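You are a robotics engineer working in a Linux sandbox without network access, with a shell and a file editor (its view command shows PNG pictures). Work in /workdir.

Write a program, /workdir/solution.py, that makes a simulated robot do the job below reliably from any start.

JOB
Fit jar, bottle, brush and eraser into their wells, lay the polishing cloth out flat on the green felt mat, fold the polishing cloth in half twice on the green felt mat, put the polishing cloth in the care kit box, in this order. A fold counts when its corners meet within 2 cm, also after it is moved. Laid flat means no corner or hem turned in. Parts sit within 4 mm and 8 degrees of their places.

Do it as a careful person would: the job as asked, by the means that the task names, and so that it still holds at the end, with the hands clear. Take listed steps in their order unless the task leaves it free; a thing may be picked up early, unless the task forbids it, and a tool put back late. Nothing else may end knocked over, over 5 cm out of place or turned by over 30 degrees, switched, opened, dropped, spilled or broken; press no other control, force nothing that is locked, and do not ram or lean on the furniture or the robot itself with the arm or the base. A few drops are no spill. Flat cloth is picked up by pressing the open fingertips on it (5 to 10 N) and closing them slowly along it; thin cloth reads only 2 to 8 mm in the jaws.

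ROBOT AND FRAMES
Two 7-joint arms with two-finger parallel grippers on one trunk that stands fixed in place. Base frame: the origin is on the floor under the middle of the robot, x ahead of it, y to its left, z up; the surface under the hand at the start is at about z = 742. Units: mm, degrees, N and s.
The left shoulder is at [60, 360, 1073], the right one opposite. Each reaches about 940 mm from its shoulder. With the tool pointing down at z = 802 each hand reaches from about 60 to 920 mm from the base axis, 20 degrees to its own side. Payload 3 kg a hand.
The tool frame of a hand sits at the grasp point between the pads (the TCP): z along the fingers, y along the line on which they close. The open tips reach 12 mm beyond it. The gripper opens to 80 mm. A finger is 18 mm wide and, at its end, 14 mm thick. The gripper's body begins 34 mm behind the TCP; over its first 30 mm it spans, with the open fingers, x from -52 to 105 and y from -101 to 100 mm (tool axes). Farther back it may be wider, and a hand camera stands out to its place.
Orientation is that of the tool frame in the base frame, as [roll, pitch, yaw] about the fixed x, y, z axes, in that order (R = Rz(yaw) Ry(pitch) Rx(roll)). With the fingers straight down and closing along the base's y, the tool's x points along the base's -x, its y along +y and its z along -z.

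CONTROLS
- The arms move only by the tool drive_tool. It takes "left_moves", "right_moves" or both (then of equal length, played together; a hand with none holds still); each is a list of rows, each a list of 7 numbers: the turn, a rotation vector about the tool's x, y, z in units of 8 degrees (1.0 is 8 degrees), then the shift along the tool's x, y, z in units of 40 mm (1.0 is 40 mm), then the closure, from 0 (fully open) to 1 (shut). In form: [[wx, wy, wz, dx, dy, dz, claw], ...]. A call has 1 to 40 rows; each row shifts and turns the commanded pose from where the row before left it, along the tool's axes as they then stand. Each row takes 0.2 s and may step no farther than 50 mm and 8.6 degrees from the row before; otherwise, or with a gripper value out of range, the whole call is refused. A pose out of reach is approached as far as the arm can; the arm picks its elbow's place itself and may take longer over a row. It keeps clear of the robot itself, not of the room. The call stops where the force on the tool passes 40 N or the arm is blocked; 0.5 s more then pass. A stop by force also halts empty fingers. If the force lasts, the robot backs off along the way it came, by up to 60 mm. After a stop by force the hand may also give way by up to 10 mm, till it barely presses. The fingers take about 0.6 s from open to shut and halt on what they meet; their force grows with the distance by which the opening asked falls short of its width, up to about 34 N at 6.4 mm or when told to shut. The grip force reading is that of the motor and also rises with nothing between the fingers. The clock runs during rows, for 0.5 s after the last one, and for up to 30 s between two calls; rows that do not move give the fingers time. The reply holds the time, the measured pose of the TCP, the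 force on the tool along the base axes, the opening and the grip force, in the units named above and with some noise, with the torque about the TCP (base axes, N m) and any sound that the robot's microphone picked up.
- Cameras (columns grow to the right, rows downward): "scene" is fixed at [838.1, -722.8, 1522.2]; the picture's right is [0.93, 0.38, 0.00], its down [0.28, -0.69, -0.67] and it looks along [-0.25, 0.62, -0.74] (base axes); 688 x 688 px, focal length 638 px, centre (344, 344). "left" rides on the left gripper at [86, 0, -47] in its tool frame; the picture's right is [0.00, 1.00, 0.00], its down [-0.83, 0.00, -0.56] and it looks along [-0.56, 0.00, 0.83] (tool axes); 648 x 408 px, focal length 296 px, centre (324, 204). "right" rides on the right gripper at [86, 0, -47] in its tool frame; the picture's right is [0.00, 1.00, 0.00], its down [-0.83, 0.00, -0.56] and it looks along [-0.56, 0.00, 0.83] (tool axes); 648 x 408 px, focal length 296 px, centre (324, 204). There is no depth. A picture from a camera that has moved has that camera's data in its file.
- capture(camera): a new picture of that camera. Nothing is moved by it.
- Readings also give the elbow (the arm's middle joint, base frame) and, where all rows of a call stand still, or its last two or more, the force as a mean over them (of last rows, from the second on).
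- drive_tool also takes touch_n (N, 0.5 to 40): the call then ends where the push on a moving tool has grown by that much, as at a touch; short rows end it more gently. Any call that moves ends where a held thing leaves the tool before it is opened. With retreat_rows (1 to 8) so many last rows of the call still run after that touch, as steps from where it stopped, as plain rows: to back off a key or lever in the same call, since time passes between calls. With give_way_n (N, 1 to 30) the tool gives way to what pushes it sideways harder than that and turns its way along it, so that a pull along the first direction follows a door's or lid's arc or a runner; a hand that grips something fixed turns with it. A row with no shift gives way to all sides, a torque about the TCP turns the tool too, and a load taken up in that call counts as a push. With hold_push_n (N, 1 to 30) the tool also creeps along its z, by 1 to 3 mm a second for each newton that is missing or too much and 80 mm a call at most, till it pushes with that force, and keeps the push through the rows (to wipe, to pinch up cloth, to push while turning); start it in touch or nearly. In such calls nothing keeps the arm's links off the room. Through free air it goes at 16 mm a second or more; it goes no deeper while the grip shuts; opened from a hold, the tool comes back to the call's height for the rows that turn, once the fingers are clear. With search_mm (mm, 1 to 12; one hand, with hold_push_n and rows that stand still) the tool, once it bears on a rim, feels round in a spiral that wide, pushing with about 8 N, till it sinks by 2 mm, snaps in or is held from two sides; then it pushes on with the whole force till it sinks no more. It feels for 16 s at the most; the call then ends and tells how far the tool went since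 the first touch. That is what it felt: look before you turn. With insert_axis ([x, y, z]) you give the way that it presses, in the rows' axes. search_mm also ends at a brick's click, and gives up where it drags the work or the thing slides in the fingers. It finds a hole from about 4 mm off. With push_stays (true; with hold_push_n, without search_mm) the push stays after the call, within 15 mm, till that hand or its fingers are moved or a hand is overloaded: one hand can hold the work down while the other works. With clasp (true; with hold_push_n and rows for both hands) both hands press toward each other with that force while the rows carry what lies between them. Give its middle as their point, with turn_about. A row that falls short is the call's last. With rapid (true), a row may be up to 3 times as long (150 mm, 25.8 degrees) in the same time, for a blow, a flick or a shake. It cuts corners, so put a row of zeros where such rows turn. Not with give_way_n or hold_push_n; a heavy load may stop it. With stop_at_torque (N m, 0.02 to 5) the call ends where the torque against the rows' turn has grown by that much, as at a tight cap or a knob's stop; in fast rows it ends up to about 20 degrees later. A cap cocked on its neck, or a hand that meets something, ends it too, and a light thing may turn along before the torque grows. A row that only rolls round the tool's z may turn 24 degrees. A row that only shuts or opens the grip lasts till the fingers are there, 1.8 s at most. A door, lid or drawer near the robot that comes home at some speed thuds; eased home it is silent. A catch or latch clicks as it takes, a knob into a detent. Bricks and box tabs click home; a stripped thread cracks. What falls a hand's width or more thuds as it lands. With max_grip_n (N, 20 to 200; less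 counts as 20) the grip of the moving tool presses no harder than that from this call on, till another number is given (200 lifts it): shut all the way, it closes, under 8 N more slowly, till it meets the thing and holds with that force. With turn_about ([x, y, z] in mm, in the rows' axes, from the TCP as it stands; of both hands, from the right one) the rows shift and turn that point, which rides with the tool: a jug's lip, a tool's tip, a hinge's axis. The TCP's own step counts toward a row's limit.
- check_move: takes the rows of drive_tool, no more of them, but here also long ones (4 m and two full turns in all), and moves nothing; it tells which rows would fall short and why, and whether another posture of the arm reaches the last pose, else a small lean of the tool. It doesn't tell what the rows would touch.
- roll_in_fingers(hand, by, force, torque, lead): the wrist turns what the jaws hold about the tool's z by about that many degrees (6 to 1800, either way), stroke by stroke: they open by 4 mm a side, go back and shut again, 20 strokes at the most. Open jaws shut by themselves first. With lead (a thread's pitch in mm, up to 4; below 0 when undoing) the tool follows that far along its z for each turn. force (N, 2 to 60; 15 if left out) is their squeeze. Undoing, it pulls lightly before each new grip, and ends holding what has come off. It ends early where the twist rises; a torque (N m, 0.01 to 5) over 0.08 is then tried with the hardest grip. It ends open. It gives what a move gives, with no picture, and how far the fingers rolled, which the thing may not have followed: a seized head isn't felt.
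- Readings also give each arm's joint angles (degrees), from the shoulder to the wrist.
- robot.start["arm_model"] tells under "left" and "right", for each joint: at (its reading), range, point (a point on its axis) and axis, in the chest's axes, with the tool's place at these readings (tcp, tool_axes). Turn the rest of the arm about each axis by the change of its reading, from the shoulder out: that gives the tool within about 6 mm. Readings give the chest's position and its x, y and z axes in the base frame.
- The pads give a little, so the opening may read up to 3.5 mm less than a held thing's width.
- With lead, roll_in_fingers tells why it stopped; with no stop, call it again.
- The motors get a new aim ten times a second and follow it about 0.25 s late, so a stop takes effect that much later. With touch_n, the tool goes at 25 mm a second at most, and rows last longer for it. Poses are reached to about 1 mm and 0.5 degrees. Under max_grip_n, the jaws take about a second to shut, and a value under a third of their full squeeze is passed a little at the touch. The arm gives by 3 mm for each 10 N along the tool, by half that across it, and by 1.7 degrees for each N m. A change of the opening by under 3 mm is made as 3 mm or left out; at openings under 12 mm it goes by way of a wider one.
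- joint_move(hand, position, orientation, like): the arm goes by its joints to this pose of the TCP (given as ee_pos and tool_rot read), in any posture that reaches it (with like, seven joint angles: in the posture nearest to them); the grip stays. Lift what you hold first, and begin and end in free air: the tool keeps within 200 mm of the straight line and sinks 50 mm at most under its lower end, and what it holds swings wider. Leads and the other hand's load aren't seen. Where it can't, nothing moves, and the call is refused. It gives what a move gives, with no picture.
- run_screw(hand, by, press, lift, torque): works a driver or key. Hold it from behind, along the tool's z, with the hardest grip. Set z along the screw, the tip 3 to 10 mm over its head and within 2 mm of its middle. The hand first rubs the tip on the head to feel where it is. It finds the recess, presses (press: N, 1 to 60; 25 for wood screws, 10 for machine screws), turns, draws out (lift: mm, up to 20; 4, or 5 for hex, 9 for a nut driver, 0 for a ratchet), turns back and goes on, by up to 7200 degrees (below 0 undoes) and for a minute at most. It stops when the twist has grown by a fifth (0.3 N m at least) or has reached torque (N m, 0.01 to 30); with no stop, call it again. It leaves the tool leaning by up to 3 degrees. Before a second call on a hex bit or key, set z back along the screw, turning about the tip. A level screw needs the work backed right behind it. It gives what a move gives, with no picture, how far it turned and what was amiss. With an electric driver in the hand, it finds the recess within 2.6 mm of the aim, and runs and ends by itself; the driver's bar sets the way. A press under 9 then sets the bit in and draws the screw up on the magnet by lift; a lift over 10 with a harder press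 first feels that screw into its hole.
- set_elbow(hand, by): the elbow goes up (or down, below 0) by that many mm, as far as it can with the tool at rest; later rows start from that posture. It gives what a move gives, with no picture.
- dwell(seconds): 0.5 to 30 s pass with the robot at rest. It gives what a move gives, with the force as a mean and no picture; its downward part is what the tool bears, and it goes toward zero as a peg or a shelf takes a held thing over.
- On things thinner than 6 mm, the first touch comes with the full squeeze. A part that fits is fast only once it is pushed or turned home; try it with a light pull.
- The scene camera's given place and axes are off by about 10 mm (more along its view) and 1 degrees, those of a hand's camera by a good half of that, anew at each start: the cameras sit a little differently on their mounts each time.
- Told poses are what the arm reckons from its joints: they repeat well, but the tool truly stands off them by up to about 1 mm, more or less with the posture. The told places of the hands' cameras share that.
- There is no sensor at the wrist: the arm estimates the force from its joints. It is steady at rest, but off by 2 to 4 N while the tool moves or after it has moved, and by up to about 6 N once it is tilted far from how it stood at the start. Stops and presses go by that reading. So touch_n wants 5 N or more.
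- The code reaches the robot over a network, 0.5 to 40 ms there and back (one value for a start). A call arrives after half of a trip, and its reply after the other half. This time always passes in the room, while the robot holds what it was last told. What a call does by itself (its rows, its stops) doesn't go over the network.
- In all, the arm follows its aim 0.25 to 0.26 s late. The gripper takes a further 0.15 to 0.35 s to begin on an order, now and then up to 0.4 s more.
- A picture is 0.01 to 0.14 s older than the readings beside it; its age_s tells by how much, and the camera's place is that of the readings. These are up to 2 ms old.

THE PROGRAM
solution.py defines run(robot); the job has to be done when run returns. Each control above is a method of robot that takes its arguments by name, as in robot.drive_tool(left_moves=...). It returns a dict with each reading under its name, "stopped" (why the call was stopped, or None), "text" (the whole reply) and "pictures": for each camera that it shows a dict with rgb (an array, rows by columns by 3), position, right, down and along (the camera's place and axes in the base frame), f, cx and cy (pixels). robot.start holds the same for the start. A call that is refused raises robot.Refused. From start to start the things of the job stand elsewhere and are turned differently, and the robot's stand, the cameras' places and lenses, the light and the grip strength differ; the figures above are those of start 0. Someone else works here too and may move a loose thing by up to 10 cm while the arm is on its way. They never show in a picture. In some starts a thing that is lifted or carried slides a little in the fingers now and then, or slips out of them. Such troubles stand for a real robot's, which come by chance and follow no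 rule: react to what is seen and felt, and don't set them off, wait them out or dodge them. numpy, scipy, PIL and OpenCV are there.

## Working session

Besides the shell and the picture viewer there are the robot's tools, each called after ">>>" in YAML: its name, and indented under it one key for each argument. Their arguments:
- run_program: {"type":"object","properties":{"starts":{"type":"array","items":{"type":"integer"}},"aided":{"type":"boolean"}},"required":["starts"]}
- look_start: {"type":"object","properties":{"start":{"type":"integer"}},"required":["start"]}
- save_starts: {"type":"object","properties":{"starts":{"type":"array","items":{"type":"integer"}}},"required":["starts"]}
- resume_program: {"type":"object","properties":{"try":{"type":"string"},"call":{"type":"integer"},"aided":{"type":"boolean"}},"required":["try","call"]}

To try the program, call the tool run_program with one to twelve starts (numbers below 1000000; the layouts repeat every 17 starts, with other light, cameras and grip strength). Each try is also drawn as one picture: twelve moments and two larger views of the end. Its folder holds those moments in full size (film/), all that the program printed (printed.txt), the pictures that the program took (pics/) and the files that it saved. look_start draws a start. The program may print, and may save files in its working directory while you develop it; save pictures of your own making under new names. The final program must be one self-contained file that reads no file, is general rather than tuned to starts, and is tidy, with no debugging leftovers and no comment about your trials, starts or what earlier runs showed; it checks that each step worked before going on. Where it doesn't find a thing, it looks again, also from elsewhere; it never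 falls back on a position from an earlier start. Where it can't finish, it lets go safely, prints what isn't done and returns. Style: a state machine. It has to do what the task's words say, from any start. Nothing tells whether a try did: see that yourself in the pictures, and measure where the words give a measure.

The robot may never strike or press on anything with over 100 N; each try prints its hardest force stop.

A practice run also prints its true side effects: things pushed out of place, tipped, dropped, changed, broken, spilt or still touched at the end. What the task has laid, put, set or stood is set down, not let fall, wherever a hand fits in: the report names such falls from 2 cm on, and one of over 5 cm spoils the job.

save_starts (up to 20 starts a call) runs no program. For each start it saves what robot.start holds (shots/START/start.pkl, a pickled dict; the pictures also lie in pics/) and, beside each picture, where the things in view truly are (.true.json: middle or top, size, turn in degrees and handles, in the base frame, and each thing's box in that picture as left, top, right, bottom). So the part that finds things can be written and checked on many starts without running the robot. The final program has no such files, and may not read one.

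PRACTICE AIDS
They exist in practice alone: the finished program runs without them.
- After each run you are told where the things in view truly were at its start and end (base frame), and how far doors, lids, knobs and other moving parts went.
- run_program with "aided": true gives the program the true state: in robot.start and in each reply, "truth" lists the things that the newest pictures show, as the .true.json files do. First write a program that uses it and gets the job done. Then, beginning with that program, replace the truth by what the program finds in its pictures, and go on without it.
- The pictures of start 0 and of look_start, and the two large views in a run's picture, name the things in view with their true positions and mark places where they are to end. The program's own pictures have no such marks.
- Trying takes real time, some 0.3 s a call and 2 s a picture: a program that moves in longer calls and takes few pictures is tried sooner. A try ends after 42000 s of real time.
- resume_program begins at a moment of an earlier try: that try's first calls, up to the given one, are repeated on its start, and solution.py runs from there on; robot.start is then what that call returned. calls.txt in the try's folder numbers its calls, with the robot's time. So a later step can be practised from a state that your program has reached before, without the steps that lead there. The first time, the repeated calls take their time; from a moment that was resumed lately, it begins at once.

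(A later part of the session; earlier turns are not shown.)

```bash
cd /workdir; ls; wc -l m_*.py; cat m_cloth.py
```

```text
__pycache__
at.py
build.py
dev.py
dev_drop.py
devjob.py
dry.py
ed.py
f1.py
geo.py
lib0.py
lp.py
m_cloth.py
m_fabric.py
m_head.py
m_job.py
m_main.py
m_motion.py
m_plan.py
m_things.py
m_vision.py
mont.py
mp.py
ms.py
mz.py
old_cloth1.txt
old_cloth2.txt
old_cloth3.txt
old_cloth4.txt
old_cloth5.txt
old_cloth6.txt
pics
pk.py
pt.py
rect.py
runs
s1.py
s2.py
shots
sm.py
solution.py
sp.py
sq.py
start0
t1.py
t10.py
t11.py
t12.py
t13.py
t14.py
t15.py
t16.py
t17.py
t2.py
t3.py
t4.py
t5.py
t6.py
t7.py
t8.py
t9.py
t_plan.py
tf.py
tl.py
tv.py
tv2.py
tv3.py
tv4.py
tx.py
v
v2.sh
vw.py
x1.py
x2.py
x3.py
x4.py
x5.py
x6.py
x7.py
zm.py
  366 m_cloth.py
   97 m_fabric.py
   14 m_head.py
  354 m_job.py
   33 m_main.py
  181 m_motion.py
  175 m_plan.py
   86 m_things.py
  414 m_vision.py
 1720 total
# ---------------------------------------------------------------------------
# The cloth
# ---------------------------------------------------------------------------

HALF = CLOTH_SIDE / 2
SLIDE_N = 6
PINCH_N = 8
CLOTH_GRIP_N = 20
PINCH_GAP = 57
SCOOP_GAP = 45
SCOOP_DEPTH = 36
GATHERED_GAP = 22
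MM_PER_N = 0.55
AHEAD, LEFT, BACK, RIGHT = 0.0, 90.0, 180.0, -90.0
SIDE = {"left": 1, "right": -1}
PRESSING_HAND = np.vstack([HAND_BODY, finger_points(FULL_OPENING)])
CLOTH_STEPS = ("lay the cloth flat", "fold it once", "fold it a second time", "put it in the box")
DRAW_Z = 808.0
DRAW_PATH = ((-115, 180), (-110, 103), (-70, 31), (-10, -17), (55, -47))
TRAIL = 115.0

# The ways of both hands through a fold: how far toward the robot, how high, and how far the fingers lean back.
LIFTING = ((0, 800, 0), (0, 830, 0), (-50, 900, 0))
LAYING = ((-20, 880, 0), (40, 830, 0), (100, 785, 0), (130, 763, 0))
TURNING_OVER = ((15, 795, 0), (60, 830, 12), (115, 845, 28), (170, 835, 42), (205, 820, 50), (228, 811, 50))


def touching(pose):
    """The pose at the height where the fingertips just meet flat cloth."""
    return at_height(pose, MAT_Z + TIP_LENGTH + 2.5 + pose[4] / 10)


def facing_hands(points, yaw, pitch=0.0, lean=0.0):
    """Poses of both hands over a left and a right point, with the fingers closing along yaw."""
    return {hand: vec(*point, MAT_Z + 45, yaw - 90 * SIDE[hand], pitch, SIDE[hand] * lean) for hand, point in zip(HANDS, points)}


def drawn_apart(poses):
    return {hand: at_height(pose, TRAVEL_Z) - vec(*50 * heading(pose[3]), 0, 0, 0, 0) for hand, pose in poses.items()}


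class ClothWork(PartStates):
    """Looking at the cloth, sliding it and pinching it."""

    cloth = None

    @property
    def home(self):
        """Where the cloth's middle should be for folding."""
        return vec(self.mat.origin[0] - MAT_SIZE[0] / 2 + HALF + 17, max(0.0, self.box_side + 195))

    @property
    def strip_home(self):
        """Where the once folded cloth's middle should be, with its far end within reach of both hands."""
        x, y = self.home
        while reach_margin("right", vec(x + HALF - 12, y - 50, MAT_Z + 16, 90, 20, 3)) < -2:
            x -= 2
        return vec(x, y)

    @property
    def tray(self):
        return self.box @ Frame.upright(*TRAY_CENTRE, 0, 0)

    @property
    def box_side(self):
        return self.box.origin[1] + BOX_SIZE[1] / 2

    def see_cloth(self, level=MAT_Z + 2):
        """Looks from above, from one place after another, till the cloth's whole rim has been seen."""
        target = self.cloth.centre if self.cloth else self.mat((0, 270, 0))[:2]
        views = []
        for turn, elsewhere in ((0, (0, 0)), (40, (0, 300)), (-40, (-60, -300)), (0, (-250, 0)), (70, (0, 0))):
            views.append(self.unscreened(self.look_at(target - (40, 0), 1030, turn)))
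            cloth = Silhouette(views, self.mat.origin, level)
            if cloth.whole:
                self.cloth = cloth
                return cloth
            target = (cloth.centre + cloth.cut.mean(axis=0)) / 2 if cloth.found else self.mat((*elsewhere, 0))[:2]
        raise GiveUp("the cloth was not found")

    def cloth_stayed(self, hand, slack):
        return self.cloth.stayed(self.unscreened(self.look(hand)), slack)

    def bear_down(self, poses, force):
        """Presses open fingertips on the cloth, by as much as the arms give under that force. Returns the aims."""
        self.arms.move({hand: [raised(touching(pose), 3)] for hand, pose in poses.items()}, step=15, rest=0)
        pressed = {hand: raised(touching(pose), -MM_PER_N * force) for hand, pose in poses.items()}
        self.arms.move({hand: [pose] for hand, pose in pressed.items()}, step=3)
        return pressed

    def plan_slide(self, start, end):
        """The hand and poses that get farthest along a slide; start and end are x, y and the hand's yaw."""
        fence = Obstacle(self.mat @ Frame.upright(0, MAT_SIZE[1] / 2 + 115, 0, 0), (500, 100), 0, TRAVEL_Z)
        obstacles, choices = self.obstacles() + [fence], []
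        for hand, flip, pitch in product(HANDS, (-180, 0, 180), (0, 10, 18)):
            poses = [touching(vec(x, y, 0, yaw + flip, pitch, 0)) for x, y, yaw in np.linspace(start, end, 21)]
            margins = [min(reach_margin(hand, pose), 3 * clearance(Frame.of_tool(pose)(PRESSING_HAND), obstacles) - 15)
                       for pose in poses]
            count = next((k for k, margin in enumerate(margins) if margin < 0), len(poses))
            if count > 1:
                twist = abs(poses[count // 2][3] - bearing(poses[count // 2][:2] - SHOULDERS[hand][:2]))
                merit = count - pitch / 20 + min(40, *margins[:count]) / 40 - twist / 400
                choices.append((merit, hand, poses[0], poses[count - 1]))
        return max(choices, key=lambda choice: choice[0])[1:] if choices else None

    def slide_cloth(self, start, end):
        """Slides the cloth under the open fingertips, if it still lies where it did. Returns how far that turned it."""
        plan, arms = self.plan_slide(start, end), self.arms
        if plan is None:
            return 0.0
        hand, first, last = plan
        self.bring(hand, at_height(first, TRAVEL_Z))
        if not self.cloth_stayed(hand, 20):
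            return 0.0
        arms.go(hand, raised(first, 45), rest=0)
        height = self.bear_down({hand: first}, SLIDE_N)[hand][2]
        arms.go(hand, at_height(last, height), step=25, turn=5, rest=0)
        arms.go(hand, raised(arms.aim[hand], 50), step=30, rest=0)
        self.cloth.centre = self.cloth.centre + (last - first)[:2] * 0.8
        return last[3] - first[3]

    def work_fingers(self, poses, goal, drift=(0, 0)):
        """Takes the fingers of pressed hands slowly to an opening; the hands drift by so much for each mm of it."""
        arms, first = self.arms, max(map(self.arms.opening, poses))

        def paths(gaps):
            return {hand: [pose + (first - gap) * vec(*drift, 0, 0, 0, 0) for gap in gaps] for hand, pose in poses.items()}

        for _ in range(8):
            now = max(map(arms.opening, poses), key=lambda opening: abs(opening - goal))
            if abs(now - goal) < 3:
                break
            gaps = np.linspace(now, goal, 1 + round(abs(now - goal) / 5))[1:]
            if arms.play(paths(gaps), dict.fromkeys(poses, gaps), max_grip_n=200):
                arms.move(paths([max(map(arms.opening, poses))]), gaps={hand: arms.opening(hand) for hand in poses})

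    def pinch(self, poses):
        """Gathers a ridge under the pressed fingertips, then takes the pressure off and shuts them on it."""
        self.work_fingers(self.bear_down(poses, PINCH_N), GATHERED_GAP)
        for _ in range(3):
            if not self.arms.move({hand: [raised(touching(pose), 2)] for hand, pose in poses.items()}, step=4):
                break
        self.shut_on_cloth(poses)

    def unpinch(self, poses):
        """Lets a pinched ridge go and spreads it flat again."""
        self.arms.set_gap(dict.fromkeys(poses, GATHERED_GAP))
        self.work_fingers(self.bear_down(poses, PINCH_N), PINCH_GAP)

    def scoop(self, poses, inward):
        """One finger of each hand holds the cloth down while the other sweeps its hem up. Returns the poses then."""
        self.work_fingers(self.bear_down(poses, PINCH_N), 16, inward / 2)
        shut = {hand: touching(pose) + vec(*inward * (SCOOP_GAP - 12) / 2, 0, 0, 0, 0) for hand, pose in poses.items()}
        self.arms.move({hand: [pose] for hand, pose in shut.items()}, step=4)
        self.shut_on_cloth(poses)
        return shut

    def shut_on_cloth(self, hands, force=CLOTH_GRIP_N):
        for _ in range(4):
            stopped = self.arms.set_gap(dict.fromkeys(hands, 0), max_grip_n=force)
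            if not stopped and all(self.arms.opening(hand) < 10 for hand in hands):
                break

    def holding_cloth(self, hands):
        """Whether each of the hands has two layers or more between its fingers."""
        return all(1.6 < self.arms.opening(hand) < 10 for hand in hands)

    def bring_both(self, poses, gap):
        """Brings both hands to their poses over the cloth, if it still lies where it did. Returns whether it does."""
        self.arms.travel(drawn_apart(poses), dict.fromkeys(HANDS, gap))
        stayed = all(self.cloth_stayed(hand, 13) for hand in HANDS)
        if stayed:
            self.arms.move({hand: [pose] for hand, pose in poses.items()}, step=30)
        return stayed

    def carry_cloth(self, poses, inward, rows, **options):
        self.arms.move({hand: [vec(*pose[:2] + inward * way, z, *pose[3:5], SIDE[hand] * lean) for way, z, lean in rows]
                        for hand, pose in poses.items()}, **options)

    def release_cloth(self, poses, away):
        """Opens both hands a little, draws them off the cloth and takes them back over poses."""
        self.arms.set_gap(dict.fromkeys(HANDS, 24))
        self.arms.move({hand: [self.arms.aim[hand] + vec(*away, 35, 0, 0, 0)] for hand in HANDS}, step=15, rest=0)
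        self.arms.move({hand: [pose] for hand, pose in drawn_apart(poses).items()}, rest=0)


class ClothStates(ClothWork):
    """The states that smooth the cloth, fold it and put it away. Each returns the next state."""

    strokes = 0
    steps_done = 0
    packet_turn = 0.0

    def study_cloth(self):
        cloth = self.see_cloth()
        self.steps_done = int(cloth.flat)
        if not cloth.spread:
            return self.smooth_cloth
        if not cloth.flat:
            return self.free_corner
        if np.all(np.abs(cloth.centre - self.home) < (15, 30)) and abs(cloth.yaw) < 8:
            return self.fold_once
        return self.centre_cloth

    def smooth_cloth(self):
        """Draws the cloth along the mat by its leading edge; what trails behind unrolls on the felt."""
        cloth = self.cloth
        ends = {RIGHT: self.box_side + 75, LEFT: self.mat.origin[1] + 365}
        way = RIGHT if cloth.centre[1] > sum(ends.values()) / 2 else LEFT
        bunched = cloth.share < 0.5
        aside = -40 if bunched and way == RIGHT else (0, 0, 70, 70, -70, -70)[self.strokes % 6]
        point, facing = cloth.edge(way + cloth.yaw, aside)
        point = point - heading(facing) * 18
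        self.slide_cloth(vec(*point, facing), vec(point[0] + self.home[0] - cloth.centre[0], ends[way], way))
        self.strokes += 1
        return self.study_cloth

    def free_corner(self):
        """Lifts the cloth beside a corner that is turned in, so that it falls free, and lays it down trailing."""
        _, corner, outward = self.cloth.worst_corner()
        spot = corner - 43 * heading(outward - 45) - 35 * heading(outward + 45)
        plan = self.plan_slide(vec(*spot, outward + 45), vec(*spot + 30 * heading(outward), outward + 45))
        if plan is None:
            return self.smooth_cloth
        hand, first, last = plan
        self.bring(hand, at_height(first, TRAVEL_Z), PINCH_GAP)
        if self.cloth_stayed(hand, 8):
            self.arms.go(hand, raised(first, 45), rest=0)
            self.pinch({hand: first})
            self.arms.go(hand, raised(first, 30), raised(last, 75), step=15, rest=2)
            self.look(hand)
            self.arms.go(hand, raised(last, 50), raised(first, 15), raised(first, 2), step=10, rest=0)
            self.unpinch({hand: first})
            self.arms.go(hand, raised(first, 50), step=30, rest=0)
        return self.study_cloth

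    def centre_cloth(self):
        """Draws the flat cloth to where it is folded, by the edge that leads on the way there."""
        cloth = self.cloth
        way = 90 * round(bearing(self.home - cloth.centre) / 90)
        reach = 70 if way == AHEAD else HALF - 25
        self.slide_cloth(vec(*cloth.centre + heading(way + cloth.yaw) * reach, way + cloth.yaw),
                         vec(*self.home + heading(way) * reach, way))
        return self.study_cloth

    def fold_once(self):
        """Pinches the middle line, lifts it till the halves hang together, and lays them down toward the robot."""
        near_left, near_right, far_right, far_left = self.cloth.corners(self.cloth.yaw)
        left, right = (near_left + far_left) / 2, (near_right + far_right) / 2
        across = unit(right - left)
        poses, inward = facing_hands((left + 35 * across, right - 35 * across), bearing(across) + 90), heading(bearing(across) - 90)
        if not self.bring_both(poses, PINCH_GAP):
            return self.study_cloth
        self.pinch(poses)
        if not self.holding_cloth(HANDS):
            self.unpinch(poses)
            return self.study_cloth
        self.carry_cloth(poses, inward, LIFTING, step=22, rest=2)
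        self.carry_cloth(poses, inward, LAYING, step=15, rest=0)
        self.release_cloth(poses, 0 * inward)
        self.cloth.centre = self.cloth.centre + 70 * inward
        return self.place_strip

    def place_strip(self):
        """Turns the once folded cloth a quarter, so that its open side faces left."""
        cloth = self.see_cloth()
        if not cloth.folded(1):
            return self.study_cloth
        self.steps_done = 2
        yaw = cloth.yaw + 90 * (cloth.extent(AHEAD) > cloth.extent(LEFT))
        ahead, aside = cloth.centre - self.strip_home
        if -20 < ahead < 6 and abs(aside) < 10 and abs(yaw - 90) < 5:
            return self.fold_twice
        self.slide_cloth(vec(*cloth.centre, yaw), vec(*self.strip_home, 90))
        return self.place_strip

    def fold_twice(self):
        """Takes up both layers of the far end, turns it over and lets it sink onto the near end."""
        cloth = self.cloth
        near_left, _, _, far_left = cloth.corners(cloth.yaw)
        inward, far, near = unit(near_left - far_left), cloth.edge(cloth.yaw)[0], cloth.edge(cloth.yaw + BACK)[0]
        start = far_left + inward * ((far - far_left) @ inward + SCOOP_DEPTH - SCOOP_GAP / 2)
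        yaw = bearing(-inward)
        poses = facing_hands([start + inset * heading(yaw + RIGHT) for inset in (20, 124)], yaw, 20, -3)
        if not self.bring_both(poses, SCOOP_GAP):
            return self.place_strip
        shut = self.scoop(poses, inward)
        rows = np.array(TURNING_OVER) * (((near - far) @ inward - 72) / TURNING_OVER[-1][0], 1, 1)
        self.carry_cloth(shut, inward, rows[:1], step=18)
        if not self.holding_cloth(HANDS):
            self.carry_cloth(shut, inward, [(-15, 775, 0)], step=15)
            self.release_cloth(poses, -20 * inward)
            return self.place_strip
        self.carry_cloth(shut, inward, rows[1:], step=18)
        self.release_cloth(poses, 40 * inward)
        self.cloth.centre, self.packet_turn = cloth.centre + 70 * inward, 90.0
        return self.place_packet

    def place_packet(self):
        """Slides the twice folded cloth to where the way into the box begins, with its closed corner near right."""
        cloth, start = self.see_cloth(MAT_Z + 6), self.tray((-5, 320, 0))[:2]
        if cloth.folded(1):
            return self.place_strip
        if not cloth.folded(2):
            raise GiveUp("the second fold is not neat")
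        self.steps_done = 3
        self.packet_turn += wrap(cloth.yaw - self.packet_turn, 90)
        if np.all(np.abs(cloth.centre - start) < (12, 30)) and abs(self.packet_turn) < 10:
            return self.take_packet
        self.packet_turn += self.slide_cloth(vec(*cloth.centre, self.packet_turn), vec(*start, 0))
        return self.place_packet

    def take_packet(self):
        """Shuts the fingers across the corner where the two creases meet."""
        arms = self.arms
        _, tip, _, far = self.cloth.corners(self.cloth.yaw)
        pose = touching(vec(*tip + 18 * unit(far - tip), 0, bearing(far - tip), 0, 0))
        self.bring("right", at_height(pose, TRAVEL_Z))
        if not self.cloth_stayed("right", 10):
            return self.place_packet
        arms.go("right", raised(pose, 35), rest=0)
        self.work_fingers(self.bear_down({"right": pose}, 7), GATHERED_GAP)
        arms.go("right", raised(pose, -0.5), step=4)
        self.shut_on_cloth(["right"], 200)
        if self.holding_cloth(["right"]):
            return self.stow_packet
        arms.go("right", raised(pose, 50), gap=FULL_OPENING)
        return self.place_packet

    def stow_packet(self):
        """Draws the folded cloth over the box's wall. Its layers stay in line as long as it trails and never hangs."""
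        arms = self.arms
        start = arms.aim["right"]
        tail, poses = start[:2] + TRAIL * heading(start[3]), [at_height(start, 785)]
        stops = [start[:2], *self.tray(np.insert(DRAW_PATH, 2, 0, axis=1))[:, :2]]
        for point in np.vstack([np.linspace(first, last, 7)[1:] for first, last in zip(stops, stops[1:])]):
            tail = point + TRAIL * unit(tail - point)
            pose = vec(*point, DRAW_Z, bearing(tail - point), -15, 0)
            poses.append(raised(pose, max(0.0, 10 - hand_clearance(pose, 0, self.obstacles()))))
        arms.go("right", *poses, step=16, rest=2)
        arms.set_gap({"right": 24})
        clear = arms.aim["right"] + vec(*-25 * heading(poses[-1][3]), 35, 0, 0, 0)
        arms.go("right", clear, raised(clear, 40), step=15)
        return self.check_packet

    def check_packet(self):
        view = self.look_at(self.tray((-20, 0, 0)), 1000)
        self.check_box(view)
        cloth = Silhouette([self.unscreened(view)], self.mat.origin, TRAY_FLOOR + 6)
        inside = np.abs(self.tray.inverse()(np.insert(cloth.rim, 2, 0, axis=1))[:, :2]) < np.array(TRAY_SIZE) / 2 + 15
        if not (cloth.folded(2) and inside.all()):
            raise GiveUp("the cloth does not lie neatly in the box")
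        self.steps_done = 4
        return self.check_parts

    def check_parts(self):
        """Sees, from as many sides as it takes, that every part still sits in its well."""
        doubtful = PARTS
        for turn in (0, 70, 140, -60):
            view = self.look_at(self.box((100, 0, 0)), 905, turn)
            self.check_box(view)
            doubtful = [part for part in doubtful if not self.sits_in_well(part, [view])]
            if not doubtful:
                break
        self.seated = [part for part in PARTS if part not in doubtful]
        return None
```

```bash
cd /workdir; cat m_head.py m_motion.py m_fabric.py m_main.py devjob.py x4.py x7.py at.py pt.py
```

```text
import math
from collections import Counter
from contextlib import suppress
from copy import copy
from dataclasses import dataclass
from functools import cache, cached_property
from itertools import product

import cv2
import numpy as np
from scipy import ndimage
from scipy.optimize import least_squares
from scipy.spatial.transform import Rotation

# ---------------------------------------------------------------------------
# Poses and motion
#
# A pose is [x, y, z, yaw, pitch, roll]. All zero angles: fingers down, closing
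# along the base's y, camera on the robot's side. Pitch swings the fingertips
# away from the camera, roll swings them to the left.
# ---------------------------------------------------------------------------

HANDS = ("left", "right")
FINGERS_DOWN = np.diag([-1.0, 1.0, -1.0])
FULL_OPENING = 80.0
TIP_LENGTH = 12.0
TRAVEL_Z = 890.0
UP = np.array([0.0, 0.0, 1.0])


def vec(*values):
    return np.array(values, float)


PARK = {"left": vec(430, 420, 1000, 0, 0, 0), "right": vec(430, -440, 1000, 0, 0, 0)}


def unit(v):
    return v / (np.linalg.norm(v, axis=-1, keepdims=True) + 1e-9)


def heading(degrees):
    return vec(math.cos(math.radians(degrees)), math.sin(math.radians(degrees)))


def bearing(v):
    return math.degrees(math.atan2(v[1], v[0]))


def wrap(degrees, period=360.0):
    return (degrees + period / 2) % period - period / 2


def turned(yaw, pitch=0.0, roll=0.0):
    return Rotation.from_euler("ZYX", [yaw, -pitch, roll], degrees=True).as_matrix()


def tool_axes(pose):
    return turned(*pose[3:]) @ FINGERS_DOWN


def pose_from(position, axes, near_yaw):
    yaw, pitch, roll = Rotation.from_matrix(axes @ FINGERS_DOWN).as_euler("ZYX", degrees=True)
    return vec(*position, near_yaw + wrap(yaw - near_yaw), -pitch, roll)


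def raised(pose, by):
    return pose + vec(0, 0, by, 0, 0, 0)


def at_height(pose, z):
    return raised(pose, z - pose[2])


class Arms:
    """Drives both arms through base-frame poses and keeps their last readings."""

    def __init__(self, robot):
        self.robot = robot
        self.reading = robot.start
        self.aim = {hand: np.zeros(6) for hand in HANDS}
        self.aim = {hand: self.pose(hand) for hand in HANDS}
        self.gap = {hand: self.opening(hand) for hand in HANDS}

    def pose(self, hand):
        axes = Rotation.from_euler("xyz", self.reading[hand + "_tool_rot"], degrees=True).as_matrix()
        return pose_from(self.reading[hand + "_ee_pos"], axes, self.aim[hand][3])

    def opening(self, hand):
        return self.reading[hand + "_opening"]

    def force(self, hand):
        return np.array(self.reading[hand + "_force"], float)

    def rows(self, start, poses, gaps):
        rows = []
        for pose, gap in zip(poses, gaps):
            axes = tool_axes(start)
            turn = Rotation.from_matrix(axes.T @ tool_axes(pose)).as_rotvec(degrees=True) / 8
            shift = axes.T @ (pose[:3] - start[:3]) / 40
            rows.append([*turn.tolist(), *shift.tolist(), float(np.clip(1 - gap / FULL_OPENING, 0, 1))])
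            start = pose
        return rows

    def play(self, paths, gaps=None, **options):
        """Runs one pose a row for each hand in paths. Returns why it stopped, or None."""
        count = len(next(iter(paths.values())))
        gaps = {hand: np.broadcast_to((gaps or {}).get(hand, self.gap[hand]), count) for hand in paths}
        for first in range(0, count, 40):
            part = slice(first, first + 40)
            moves = {hand + "_moves": self.rows(self.aim[hand], paths[hand][part], gaps[hand][part])
                     for hand in paths}
            self.reading = self.robot.drive_tool(**moves, **options)
            stopped = self.reading["stopped"] or ("out of reach" in self.reading["text"] and "out of reach")
            for hand in paths:
                self.aim[hand] = np.array(paths[hand][part][-1], float)
                self.gap[hand] = float(gaps[hand][part][-1])
                if stopped or "hold_push_n" in options:
                    self.aim[hand] = self.pose(hand)
                    self.aim[hand][2] -= 0.3 * max(0.0, self.force(hand)[2])
            if stopped:
                return stopped
        return None

    def move(self, routes, step=45.0, turn=8.0, rest=1, gaps=None, **options):
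        """Moves hands along straight legs, in step with each other; routes holds each hand's waypoints."""
        routes = {hand: np.vstack([self.aim[hand], route]) for hand, route in routes.items()}
        paths = {hand: [] for hand in routes}
        for leg in range(len(next(iter(routes.values()))) - 1):
            changes = [route[leg + 1] - route[leg] for route in routes.values()]
            count = max(max(np.linalg.norm(c[:3]) / step, np.linalg.norm(c[3:]) / turn) for c in changes)
            count = math.ceil(count - 1e-6)
            for hand, route in routes.items():
                paths[hand] += list(np.linspace(route[leg], route[leg + 1], count + 1)[1:])
        for hand, path in paths.items():
            path += [routes[hand][-1]] * (rest if path else max(rest, 1))
        return self.play(paths, gaps, **options)

    def go(self, hand, *waypoints, gap=None, **options):
        return self.move({hand: waypoints}, gaps=None if gap is None else {hand: gap}, **options)

    def travel(self, targets, gaps=None, height=TRAVEL_Z):
        """Brings empty hands to their targets: up, across and down."""
        self.move({hand: [at_height(self.aim[hand], max(self.aim[hand][2], height))] for hand in targets}, step=35)
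        for hand in targets:
            self.aim[hand] = self.pose(hand)
        above = {hand: [at_height(pose, max(pose[2], height))] for hand, pose in targets.items()}
        if self.move(above, gaps=gaps) and self.move(above, gaps=gaps):
            for hand, (pose,) in above.items():
                if np.linalg.norm(self.pose(hand) - pose) > 25:
                    self.unwind(hand)
            self.move(above, gaps=gaps)
        if any(pose[2] < height for pose in targets.values()):
            self.move({hand: [pose] for hand, pose in targets.items()}, step=35)

    def unwind(self, hand):
        """Takes an arm that has run into its joints' ends back to the posture it began in."""
        self.go(hand, at_height(self.aim[hand], PARK[hand][2]))
        self.reading = self.robot.joint_move(hand=hand, position=PARK[hand][:3].tolist(), orientation=[180, 0, 180],
                                             like=self.robot.start[hand + "_joint angles"])
        self.aim[hand] = PARK[hand].copy()

    def set_gap(self, gaps, rows=1, **options):
        """Opens or shuts fingers evenly over so many rows, with the tools at rest."""
        ramps = {hand: np.linspace(min(self.opening(hand), FULL_OPENING), gap, rows + 1)[1:]
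                 for hand, gap in gaps.items()}
        return self.play({hand: [self.aim[hand]] * rows for hand in gaps}, ramps, **options)

    def home_in(self, hand, pose, point=(0, 0, 0), tolerance=0.4, tries=5):
        """Corrects the aim until a point (tool frame) of the measured pose is over its place at pose."""
        wanted = pose[:3] + tool_axes(pose) @ point
        for _ in range(tries):
            now = self.pose(hand)
            miss = vec(*(wanted - now[:3] - tool_axes(now) @ point), *(pose[3:] - now[3:]))
            if np.linalg.norm(miss[:2]) < tolerance and abs(miss[3]) < 0.4:
                break
            self.go(hand, self.aim[hand] + miss * vec(0.8, 0.8, 0.5, 0.8, 0.3, 0.3), rest=1)
        return np.linalg.norm(miss[:2])


SHOULDERS = {"left": vec(60, 360, 1073), "right": vec(60, -360, 1073)}
WRIST_REACH = 706.0
YAW_RANGE = {"left": (-195.0, 105.0), "right": (-105.0, 195.0)}


def reach_margin(hand, pose):
    """How far (mm) the wrist is from full stretch; negative too where the last joint runs out."""
    along = tool_axes(pose)[:, 2]
    outward = pose[:3] - 207 * along - SHOULDERS[hand]
    wrist = outward - 88 * unit(outward - along * (outward @ along))
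    low, high = YAW_RANGE[hand]
    twist = pose[3] - bearing(outward)
    return min(WRIST_REACH - np.linalg.norm(wrist), 2 * (twist - low), 2 * (high - twist))


# ---------------------------------------------------------------------------
# The looks of the cloth
# ---------------------------------------------------------------------------

CLOTH_SIDE = 302.0


def redness(view):
    red, green, blue = cv2.split(view.colours)
    return np.minimum(red - green, 3 * (green - blue)) / (red + green + 0.05)


class Silhouette:
    """The cloth from above: the largest patch of ground that is orange in every view that shows it."""

    def __init__(self, views, centre, level=MAT_Z + 2):
        origin = np.round(centre[:2]) - (400, 560)
        ground = lattice(origin[0] + np.arange(800), origin[1] + np.arange(1120), (level,)).reshape(1120, 800, 3)
        seen, bare = np.zeros((2, *ground.shape[:2]), bool)
        for view in views:
            pixels = view.project(ground).astype(np.float32)
            shown = view.lookup(view.clear, pixels)
            seen |= shown
            bare |= shown & (cv2.remap(redness(view), pixels, None, cv2.INTER_LINEAR) < 0.07)
        mask = cv2.morphologyEx((seen & ~bare).astype(np.uint8), cv2.MORPH_OPEN, np.ones((3, 3)))
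        contours = cv2.findContours(mask, cv2.RETR_EXTERNAL, cv2.CHAIN_APPROX_NONE)[0]
        contour = max(contours, key=cv2.contourArea, default=np.zeros((1, 1, 2), np.int32))
        inside = cv2.fillPoly(np.zeros_like(mask), [contour], 1)
        self.rim = contour[:, 0] + origin
        self.points = ground[inside > 0][:, :2]
        self.centre = self.points.mean(axis=0)
        self.share = len(self.points) / CLOTH_SIDE ** 2
        hidden = ndimage.binary_dilation(~seen, iterations=3)[contour[:, 0, 1], contour[:, 0, 0]]
        self.cut = self.rim[hidden]

    @property
    def found(self):
        return self.share > 0.08

    @property
    def whole(self):
        return self.found and len(self.cut) < 15

    @property
    def yaw(self):
        """The turn of the smallest rectangle round it, between -45 and 45 degrees."""
        return wrap(cv2.minAreaRect(self.rim.astype(np.float32))[2], 90)

    def extent(self, direction):
        return np.ptp(self.rim @ heading(direction))

    def edge(self, direction, aside=0.0, length=110.0):
        """The middle and the outward bearing of a stretch of the rim that faces in direction."""
        out, left = heading(direction), heading(direction + 90)
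        local = (self.rim - self.centre) @ np.c_[left, out] - (aside, 0)
        stations = np.arange(-length / 2, length / 2 + 1, 5)
        depths = [local[np.abs(local[:, 0] - station) < 2, 1].max(initial=-np.inf) for station in stations]
        met = np.isfinite(depths)
        slope, depth = np.polyfit(stations[met], np.array(depths)[met], 1)
        return self.centre + left * aside + out * depth, direction - math.degrees(math.atan(slope))

    def corners(self, yaw):
        """Its outermost points: near left, near right, far right and far left."""
        return np.array([self.rim[np.argmax(self.rim @ heading(yaw + turn))] for turn in (135, 225, 315, 45)])

    def worst_corner(self):
        """Of the points where its edges would meet, the one farthest off the rim: how far, the point, its bearing."""
        found = []
        for direction in self.yaw + np.arange(0, 360, 90):
            (first, facing), (second, turned_facing) = self.edge(direction, 80, 60), self.edge(direction + 90, -80, 60)
            normals = np.array([heading(facing), heading(turned_facing)])
            point = np.linalg.lstsq(normals, np.sum(normals * (first, second), axis=1), rcond=None)[0]
            found.append((np.linalg.norm(self.rim - point, axis=1).min(), point, direction + 45))
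        return max(found, key=lambda corner: corner[0])

    @property
    def spread(self):
        return self.share > 0.985

    @property
    def flat(self):
        return self.spread and self.worst_corner()[0] < 7

    def folded(self, times):
        """Whether it has the outline of a cloth folded in half so many times."""
        short, long = sorted(self.extent(self.yaw + turn) for turn in (0, 90))
        if times == 1:
            return 0.47 < self.share < 0.59 and short < 172 and 285 < long < 328
        return 0.22 < self.share < 0.34 and long < 190

    def stayed(self, view, slack):
        """Whether a later picture still shows cloth all over it, but for slack along the rim."""
        points = self.points[::23]
        points = points[[cv2.pointPolygonTest(self.rim.astype(np.float32), point.tolist(), True) > slack for point in points]]
        pixels = view.project(np.insert(points, 2, MAT_Z + 2, axis=1))
        shown = view.lookup(view.clear, pixels)
        return np.sum(view.lookup(redness(view), pixels)[shown] < 0.07) < 8 + 0.01 * shown.sum()
class Job(ClothStates):
    """Runs the states one after another, each a limited number of times."""

    VISITS = 14

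    def run(self, state):
        visits = Counter()
        try:
            while state:
                visits[state.__name__, self.part] += 1
                if visits[state.__name__, self.part] > self.VISITS and state != self.choose_part:
                    raise GiveUp(f"{state.__name__} does not succeed")
                state = state()
        except Exception as reason:
            print(f"Stopped: {reason}.")
        undone = [f"fit the {part.name}" for part in PARTS if part not in self.seated] + [*CLOTH_STEPS[self.steps_done:]]
        print("Not done: " + ", ".join(undone) + "." if undone else "Done.")
        with suppress(self.robot.Refused):
            self.withdraw()

    def withdraw(self):
        """Sets down whatever a hand still holds, and takes both hands clear."""
        arms = self.arms
        for hand in HANDS:
            if arms.gap[hand] == 0 and arms.opening(hand) > 1:
                arms.go(hand, at_height(arms.aim[hand], MAT_Z + 20), step=5, touch_n=6)
                arms.set_gap({hand: min(FULL_OPENING, arms.opening(hand) + 20)})
        arms.travel(PARK, dict.fromkeys(HANDS, FULL_OPENING))


def run(robot):
    job = Job(robot)
    job.run(job.survey)
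import pickle,time,glob,os,traceback,io
np.set_printoptions(precision=1,suppress=True,linewidth=200)
class Spy:
    def __init__(s,robot):
        s.r=robot; s.start=robot.start; s.Refused=robot.Refused; s.log=[]; s.n=0; s.truth=robot.start.get('truth'); s.last=robot.start; s.tag=''
        s.f=open('trace.txt','w'); s.pic=open('log.pks','wb'); s.k=0; s.known={}
    def say(s,*a): print(*a,file=s.f,flush=True)
    def __getattr__(s,name):
        def f(**k):
            t=time.time(); r=getattr(s.r,name)(**k); s.n+=1
            if 'clock' in r:
                s.last=r
                hs=[h for h in HANDS if h+'_moves' in k or k.get('hand')==h]
                line='#%d t=%.1f real %.0f n=%d %s %s'%(s.n,r['clock'],time.time()-t,len(k.get('left_moves') or k.get('right_moves') or []),{a:b for a,b in k.items() if 'moves' not in a} or '',r['stopped'] or '')
                for h in hs: line+=' | %s %s %s F%s o%.1f g%.0f'%(h[0],r[h+'_ee_pos'],r[h+'_tool_rot'],r[h+'_force'],r[h+'_opening'],r[h+'_grip_force'])
                extra=[l for l in r['text'].split('\n') if not l.startswith(('left','right','clock','chest','stopped')) or ' hand' in l[:12]]
                s.say(line,*extra)
            if name=='capture':
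                d={**s.last,**r}; c=k['camera']; p=dict(d['pictures'][c]); p['rgb']=cv2.imencode('.png',p['rgb'],[cv2.IMWRITE_PNG_COMPRESSION,1])[1]; d['pictures']={c:p}
                pickle.dump((s.tag,c,d),s.pic); s.pic.flush(); s.say('#%d pic %d %s %s'%(s.n,s.k,c,s.tag)); s.k+=1
                for t in r.get('truth',[]):
                    n=t['name']; v=np.array(t.get('own_corners') or t.get('centre') or t.get('top')).round().astype(int).tolist()
                    v=(v,t.get('turn'),t.get('lies_open'),t.get('top_z'))
                    if s.known.get(n)!=v:
                        s.known[n]=v; s.say('     truth',n,*[x for x in v if x is not None])
            return r
        return f
class Pick(pickle.Pickler):
    def persistent_id(s,o):
        if isinstance(o,Spy): return 'spy'
        if isinstance(o,Part): return 'part:'+o.name
        if isinstance(o,type) and o.__name__ in globals() and globals()[o.__name__] is o: return 'class:'+o.__name__
def unpick(f,spy):
    u=pickle.Unpickler(f)
    u.persistent_load=lambda i: spy if i=='spy' else next(p for p in PARTS if p.name==i[5:]) if i[:5]=='part:' else globals()[i[6:]]
    return u.load()
QUIET=('choose_part','let_go','carry_part','study_cloth','take_part','survey','insert_part','place_strip','place_packet')
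def note(*a): SPY.say('   >',*a)
def spread(C): return [round(float(np.linalg.norm(np.subtract(C[i],C[j])))) for i,j in((0,1),(1,2),(2,3),(3,0),(0,2),(1,3))]
_see=ClothStates.see_cloth
def see_noted(self,*a,**k):
    c=_see(self,*a,**k); K=c.corners(c.yaw); t=SPY.known.get('polishing cloth')
    note('cloth share %.3f yaw %.1f'%(c.share,c.yaw),c.centre.round(),K.astype(int).tolist(),spread(K),'TRUE',t and (spread(t[0]),t[2:]))
    return c
ClothStates.see_cloth=see_noted
def run(robot):
    global SPY
    SPY=spy=Spy(robot); job=Job(spy); name='survey'
    if RESUME:
        best=None
        for f in glob.glob('/workdir/runs/%s*/snap_*.pkl'%RESUME[0]):
            if abs(float(f.split('snap_')[1].split('_')[0])-robot.start['clock'])<0.6 and (best is None or f>best): 
                d=unpick(open(f,'rb'),spy)
                if np.allclose(d[1]['arms'].reading['right_ee_pos']+d[1]['arms'].reading['left_ee_pos'],robot.start['right_ee_pos']+robot.start['left_ee_pos'],atol=1): best=f; name,state=d
        job.__dict__.update(state); name=RESUME[1] if len(RESUME)>1 else name
    k=[0]
    def wrapped(n,fn):
        def w():
            spy.tag=n; k[0]+=1
            with open('snap_%.1f_%03d_%s.pkl'%(job.arms.reading['clock'],k[0],n),'wb') as f: Pick(f).dump((n,{a:b for a,b in job.__dict__.items() if type(b).__name__!="function"}))
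            spy.say('== %s %s (after call %d)'%(n,job.part.name if job.part else '',spy.n)); n in QUIET or print(n,end=' ')
            if n in STOP.split(','): return None
            t=time.process_time(); nxt=fn(); spy.say('   cpu %.1f'%(time.process_time()-t)); return nxt
        w.__name__=n; return w
    import inspect,re
    src=open('/workdir/solution.py').read()
    for n in set(re.findall(r'self\.(\w+)(?= if | else |$|,|\))',src,re.M))|{name}:
        fn=getattr(type(job),n,None)
        if inspect.isfunction(fn) and len(inspect.signature(fn).parameters)==1 and 'def %s(self)'%n in src: setattr(job,n,wrapped(n,getattr(job,n)))
    job.survey_=getattr(job,name)
    try: job.run(job.survey_)
    except Exception: traceback.print_exc(); spy.say(traceback.format_exc())

def show(self,tag,*hands):
    old=SPY.tag; SPY.tag=tag; SPY.known.pop('polishing cloth',None)
    for h in hands: self.look(h) if h in HANDS else self.robot.capture(camera=h)
    t=SPY.known.get('polishing cloth'); SPY.tag=old; hs=[h for h in hands if h in HANDS] or ['right']
    SPY.say('   @',tag,t and t[0],t and t[-1],'o',[self.arms.opening(h) for h in hs],self.arms.pose(hs[0])[:3].round().astype(int).tolist())
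Job.show=show

_carry=ClothWork.carry_cloth
def carry_shown(self,poses,inward,rows,**k):
    if SPY.tag=='fold_twice' and len(rows)==1: self.show('shut','left')
    _carry(self,poses,inward,rows,**k)
    if SPY.tag=='fold_twice': self.show('lifted' if len(rows)==1 else 'over','left')
ClothWork.carry_cloth=carry_shown
_rel=ClothWork.release_cloth
def rel_shown(self,*a):
    _rel(self,*a)
    if SPY.tag=='fold_twice': self.show('after','left')
ClothWork.release_cloth=rel_shown
# python3 at.py RUN [from_state]: the '@' lines and resting cloth from a state on
import sys,glob,re,numpy as np
def spread(C): return max(round(float(np.linalg.norm(np.subtract(C[i],C[j])))) for i in range(4) for j in range(4))
frm=sys.argv[2] if len(sys.argv)>2 else 'line_up_strip'
for d in sorted(glob.glob('/workdir/runs/'+sys.argv[1]+'*'),key=lambda d:int(d.split('start')[-1])):
    print(d.split('/')[-1],*[l for l in open(d+'/printed.txt').read().split('\n') if 'VARIANT' in l]); st=''; on=False; cur=None
    for l in open(d+'/trace.txt'):
        if l.startswith('=='): st=l.split()[1]; on|=st==frm
        m=re.match(r'\s+truth polishing cloth (\[\[.*\]\])(.*)',l)
        if m: cur=np.array(eval(m[1])),m[2]
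        if not on: continue
        f=lambda C:' '.join('%d,%d,%d'%(p[0],p[1],p[2]-742) for p in C)
        if l.startswith('   @'): print('     ',l.split()[1],f(cur[0]),'M%d'%spread(cur[0]),l[l.find(' o '):].strip().replace(' ',''))
        if '> cloth share' in l: print('  ',st[:8],f(cur[0]),'MAX %d'%spread(cur[0]) if spread(cur[0])<200 else '')
# python3 pt.py COLS SCALE state tag:cam,tag:cam run run ...
import sys
from pk import read
from vw import grid
ims=[];lab=[]
for r in sys.argv[4:]:
    L=read(r)
    for w in sys.argv[3].split(','):
        t,c,*n=w.split(':'); m=[i for i,x in enumerate(L) if x[0]==t and x[1][0]==c]
        if not m: continue
        i=m[int(n[0]) if n else -1]; im=L[i][2]['pictures'][L[i][1]]['rgb'][:,:,::-1]
        if c=='s':
            import cv2; im=cv2.resize(im[180:490,60:552],(648,408))
        ims.append(im); lab.append(f'{r} {i} {t}')
grid(ims,int(sys.argv[1]),'v/a.jpg',float(sys.argv[2]),lab)
```

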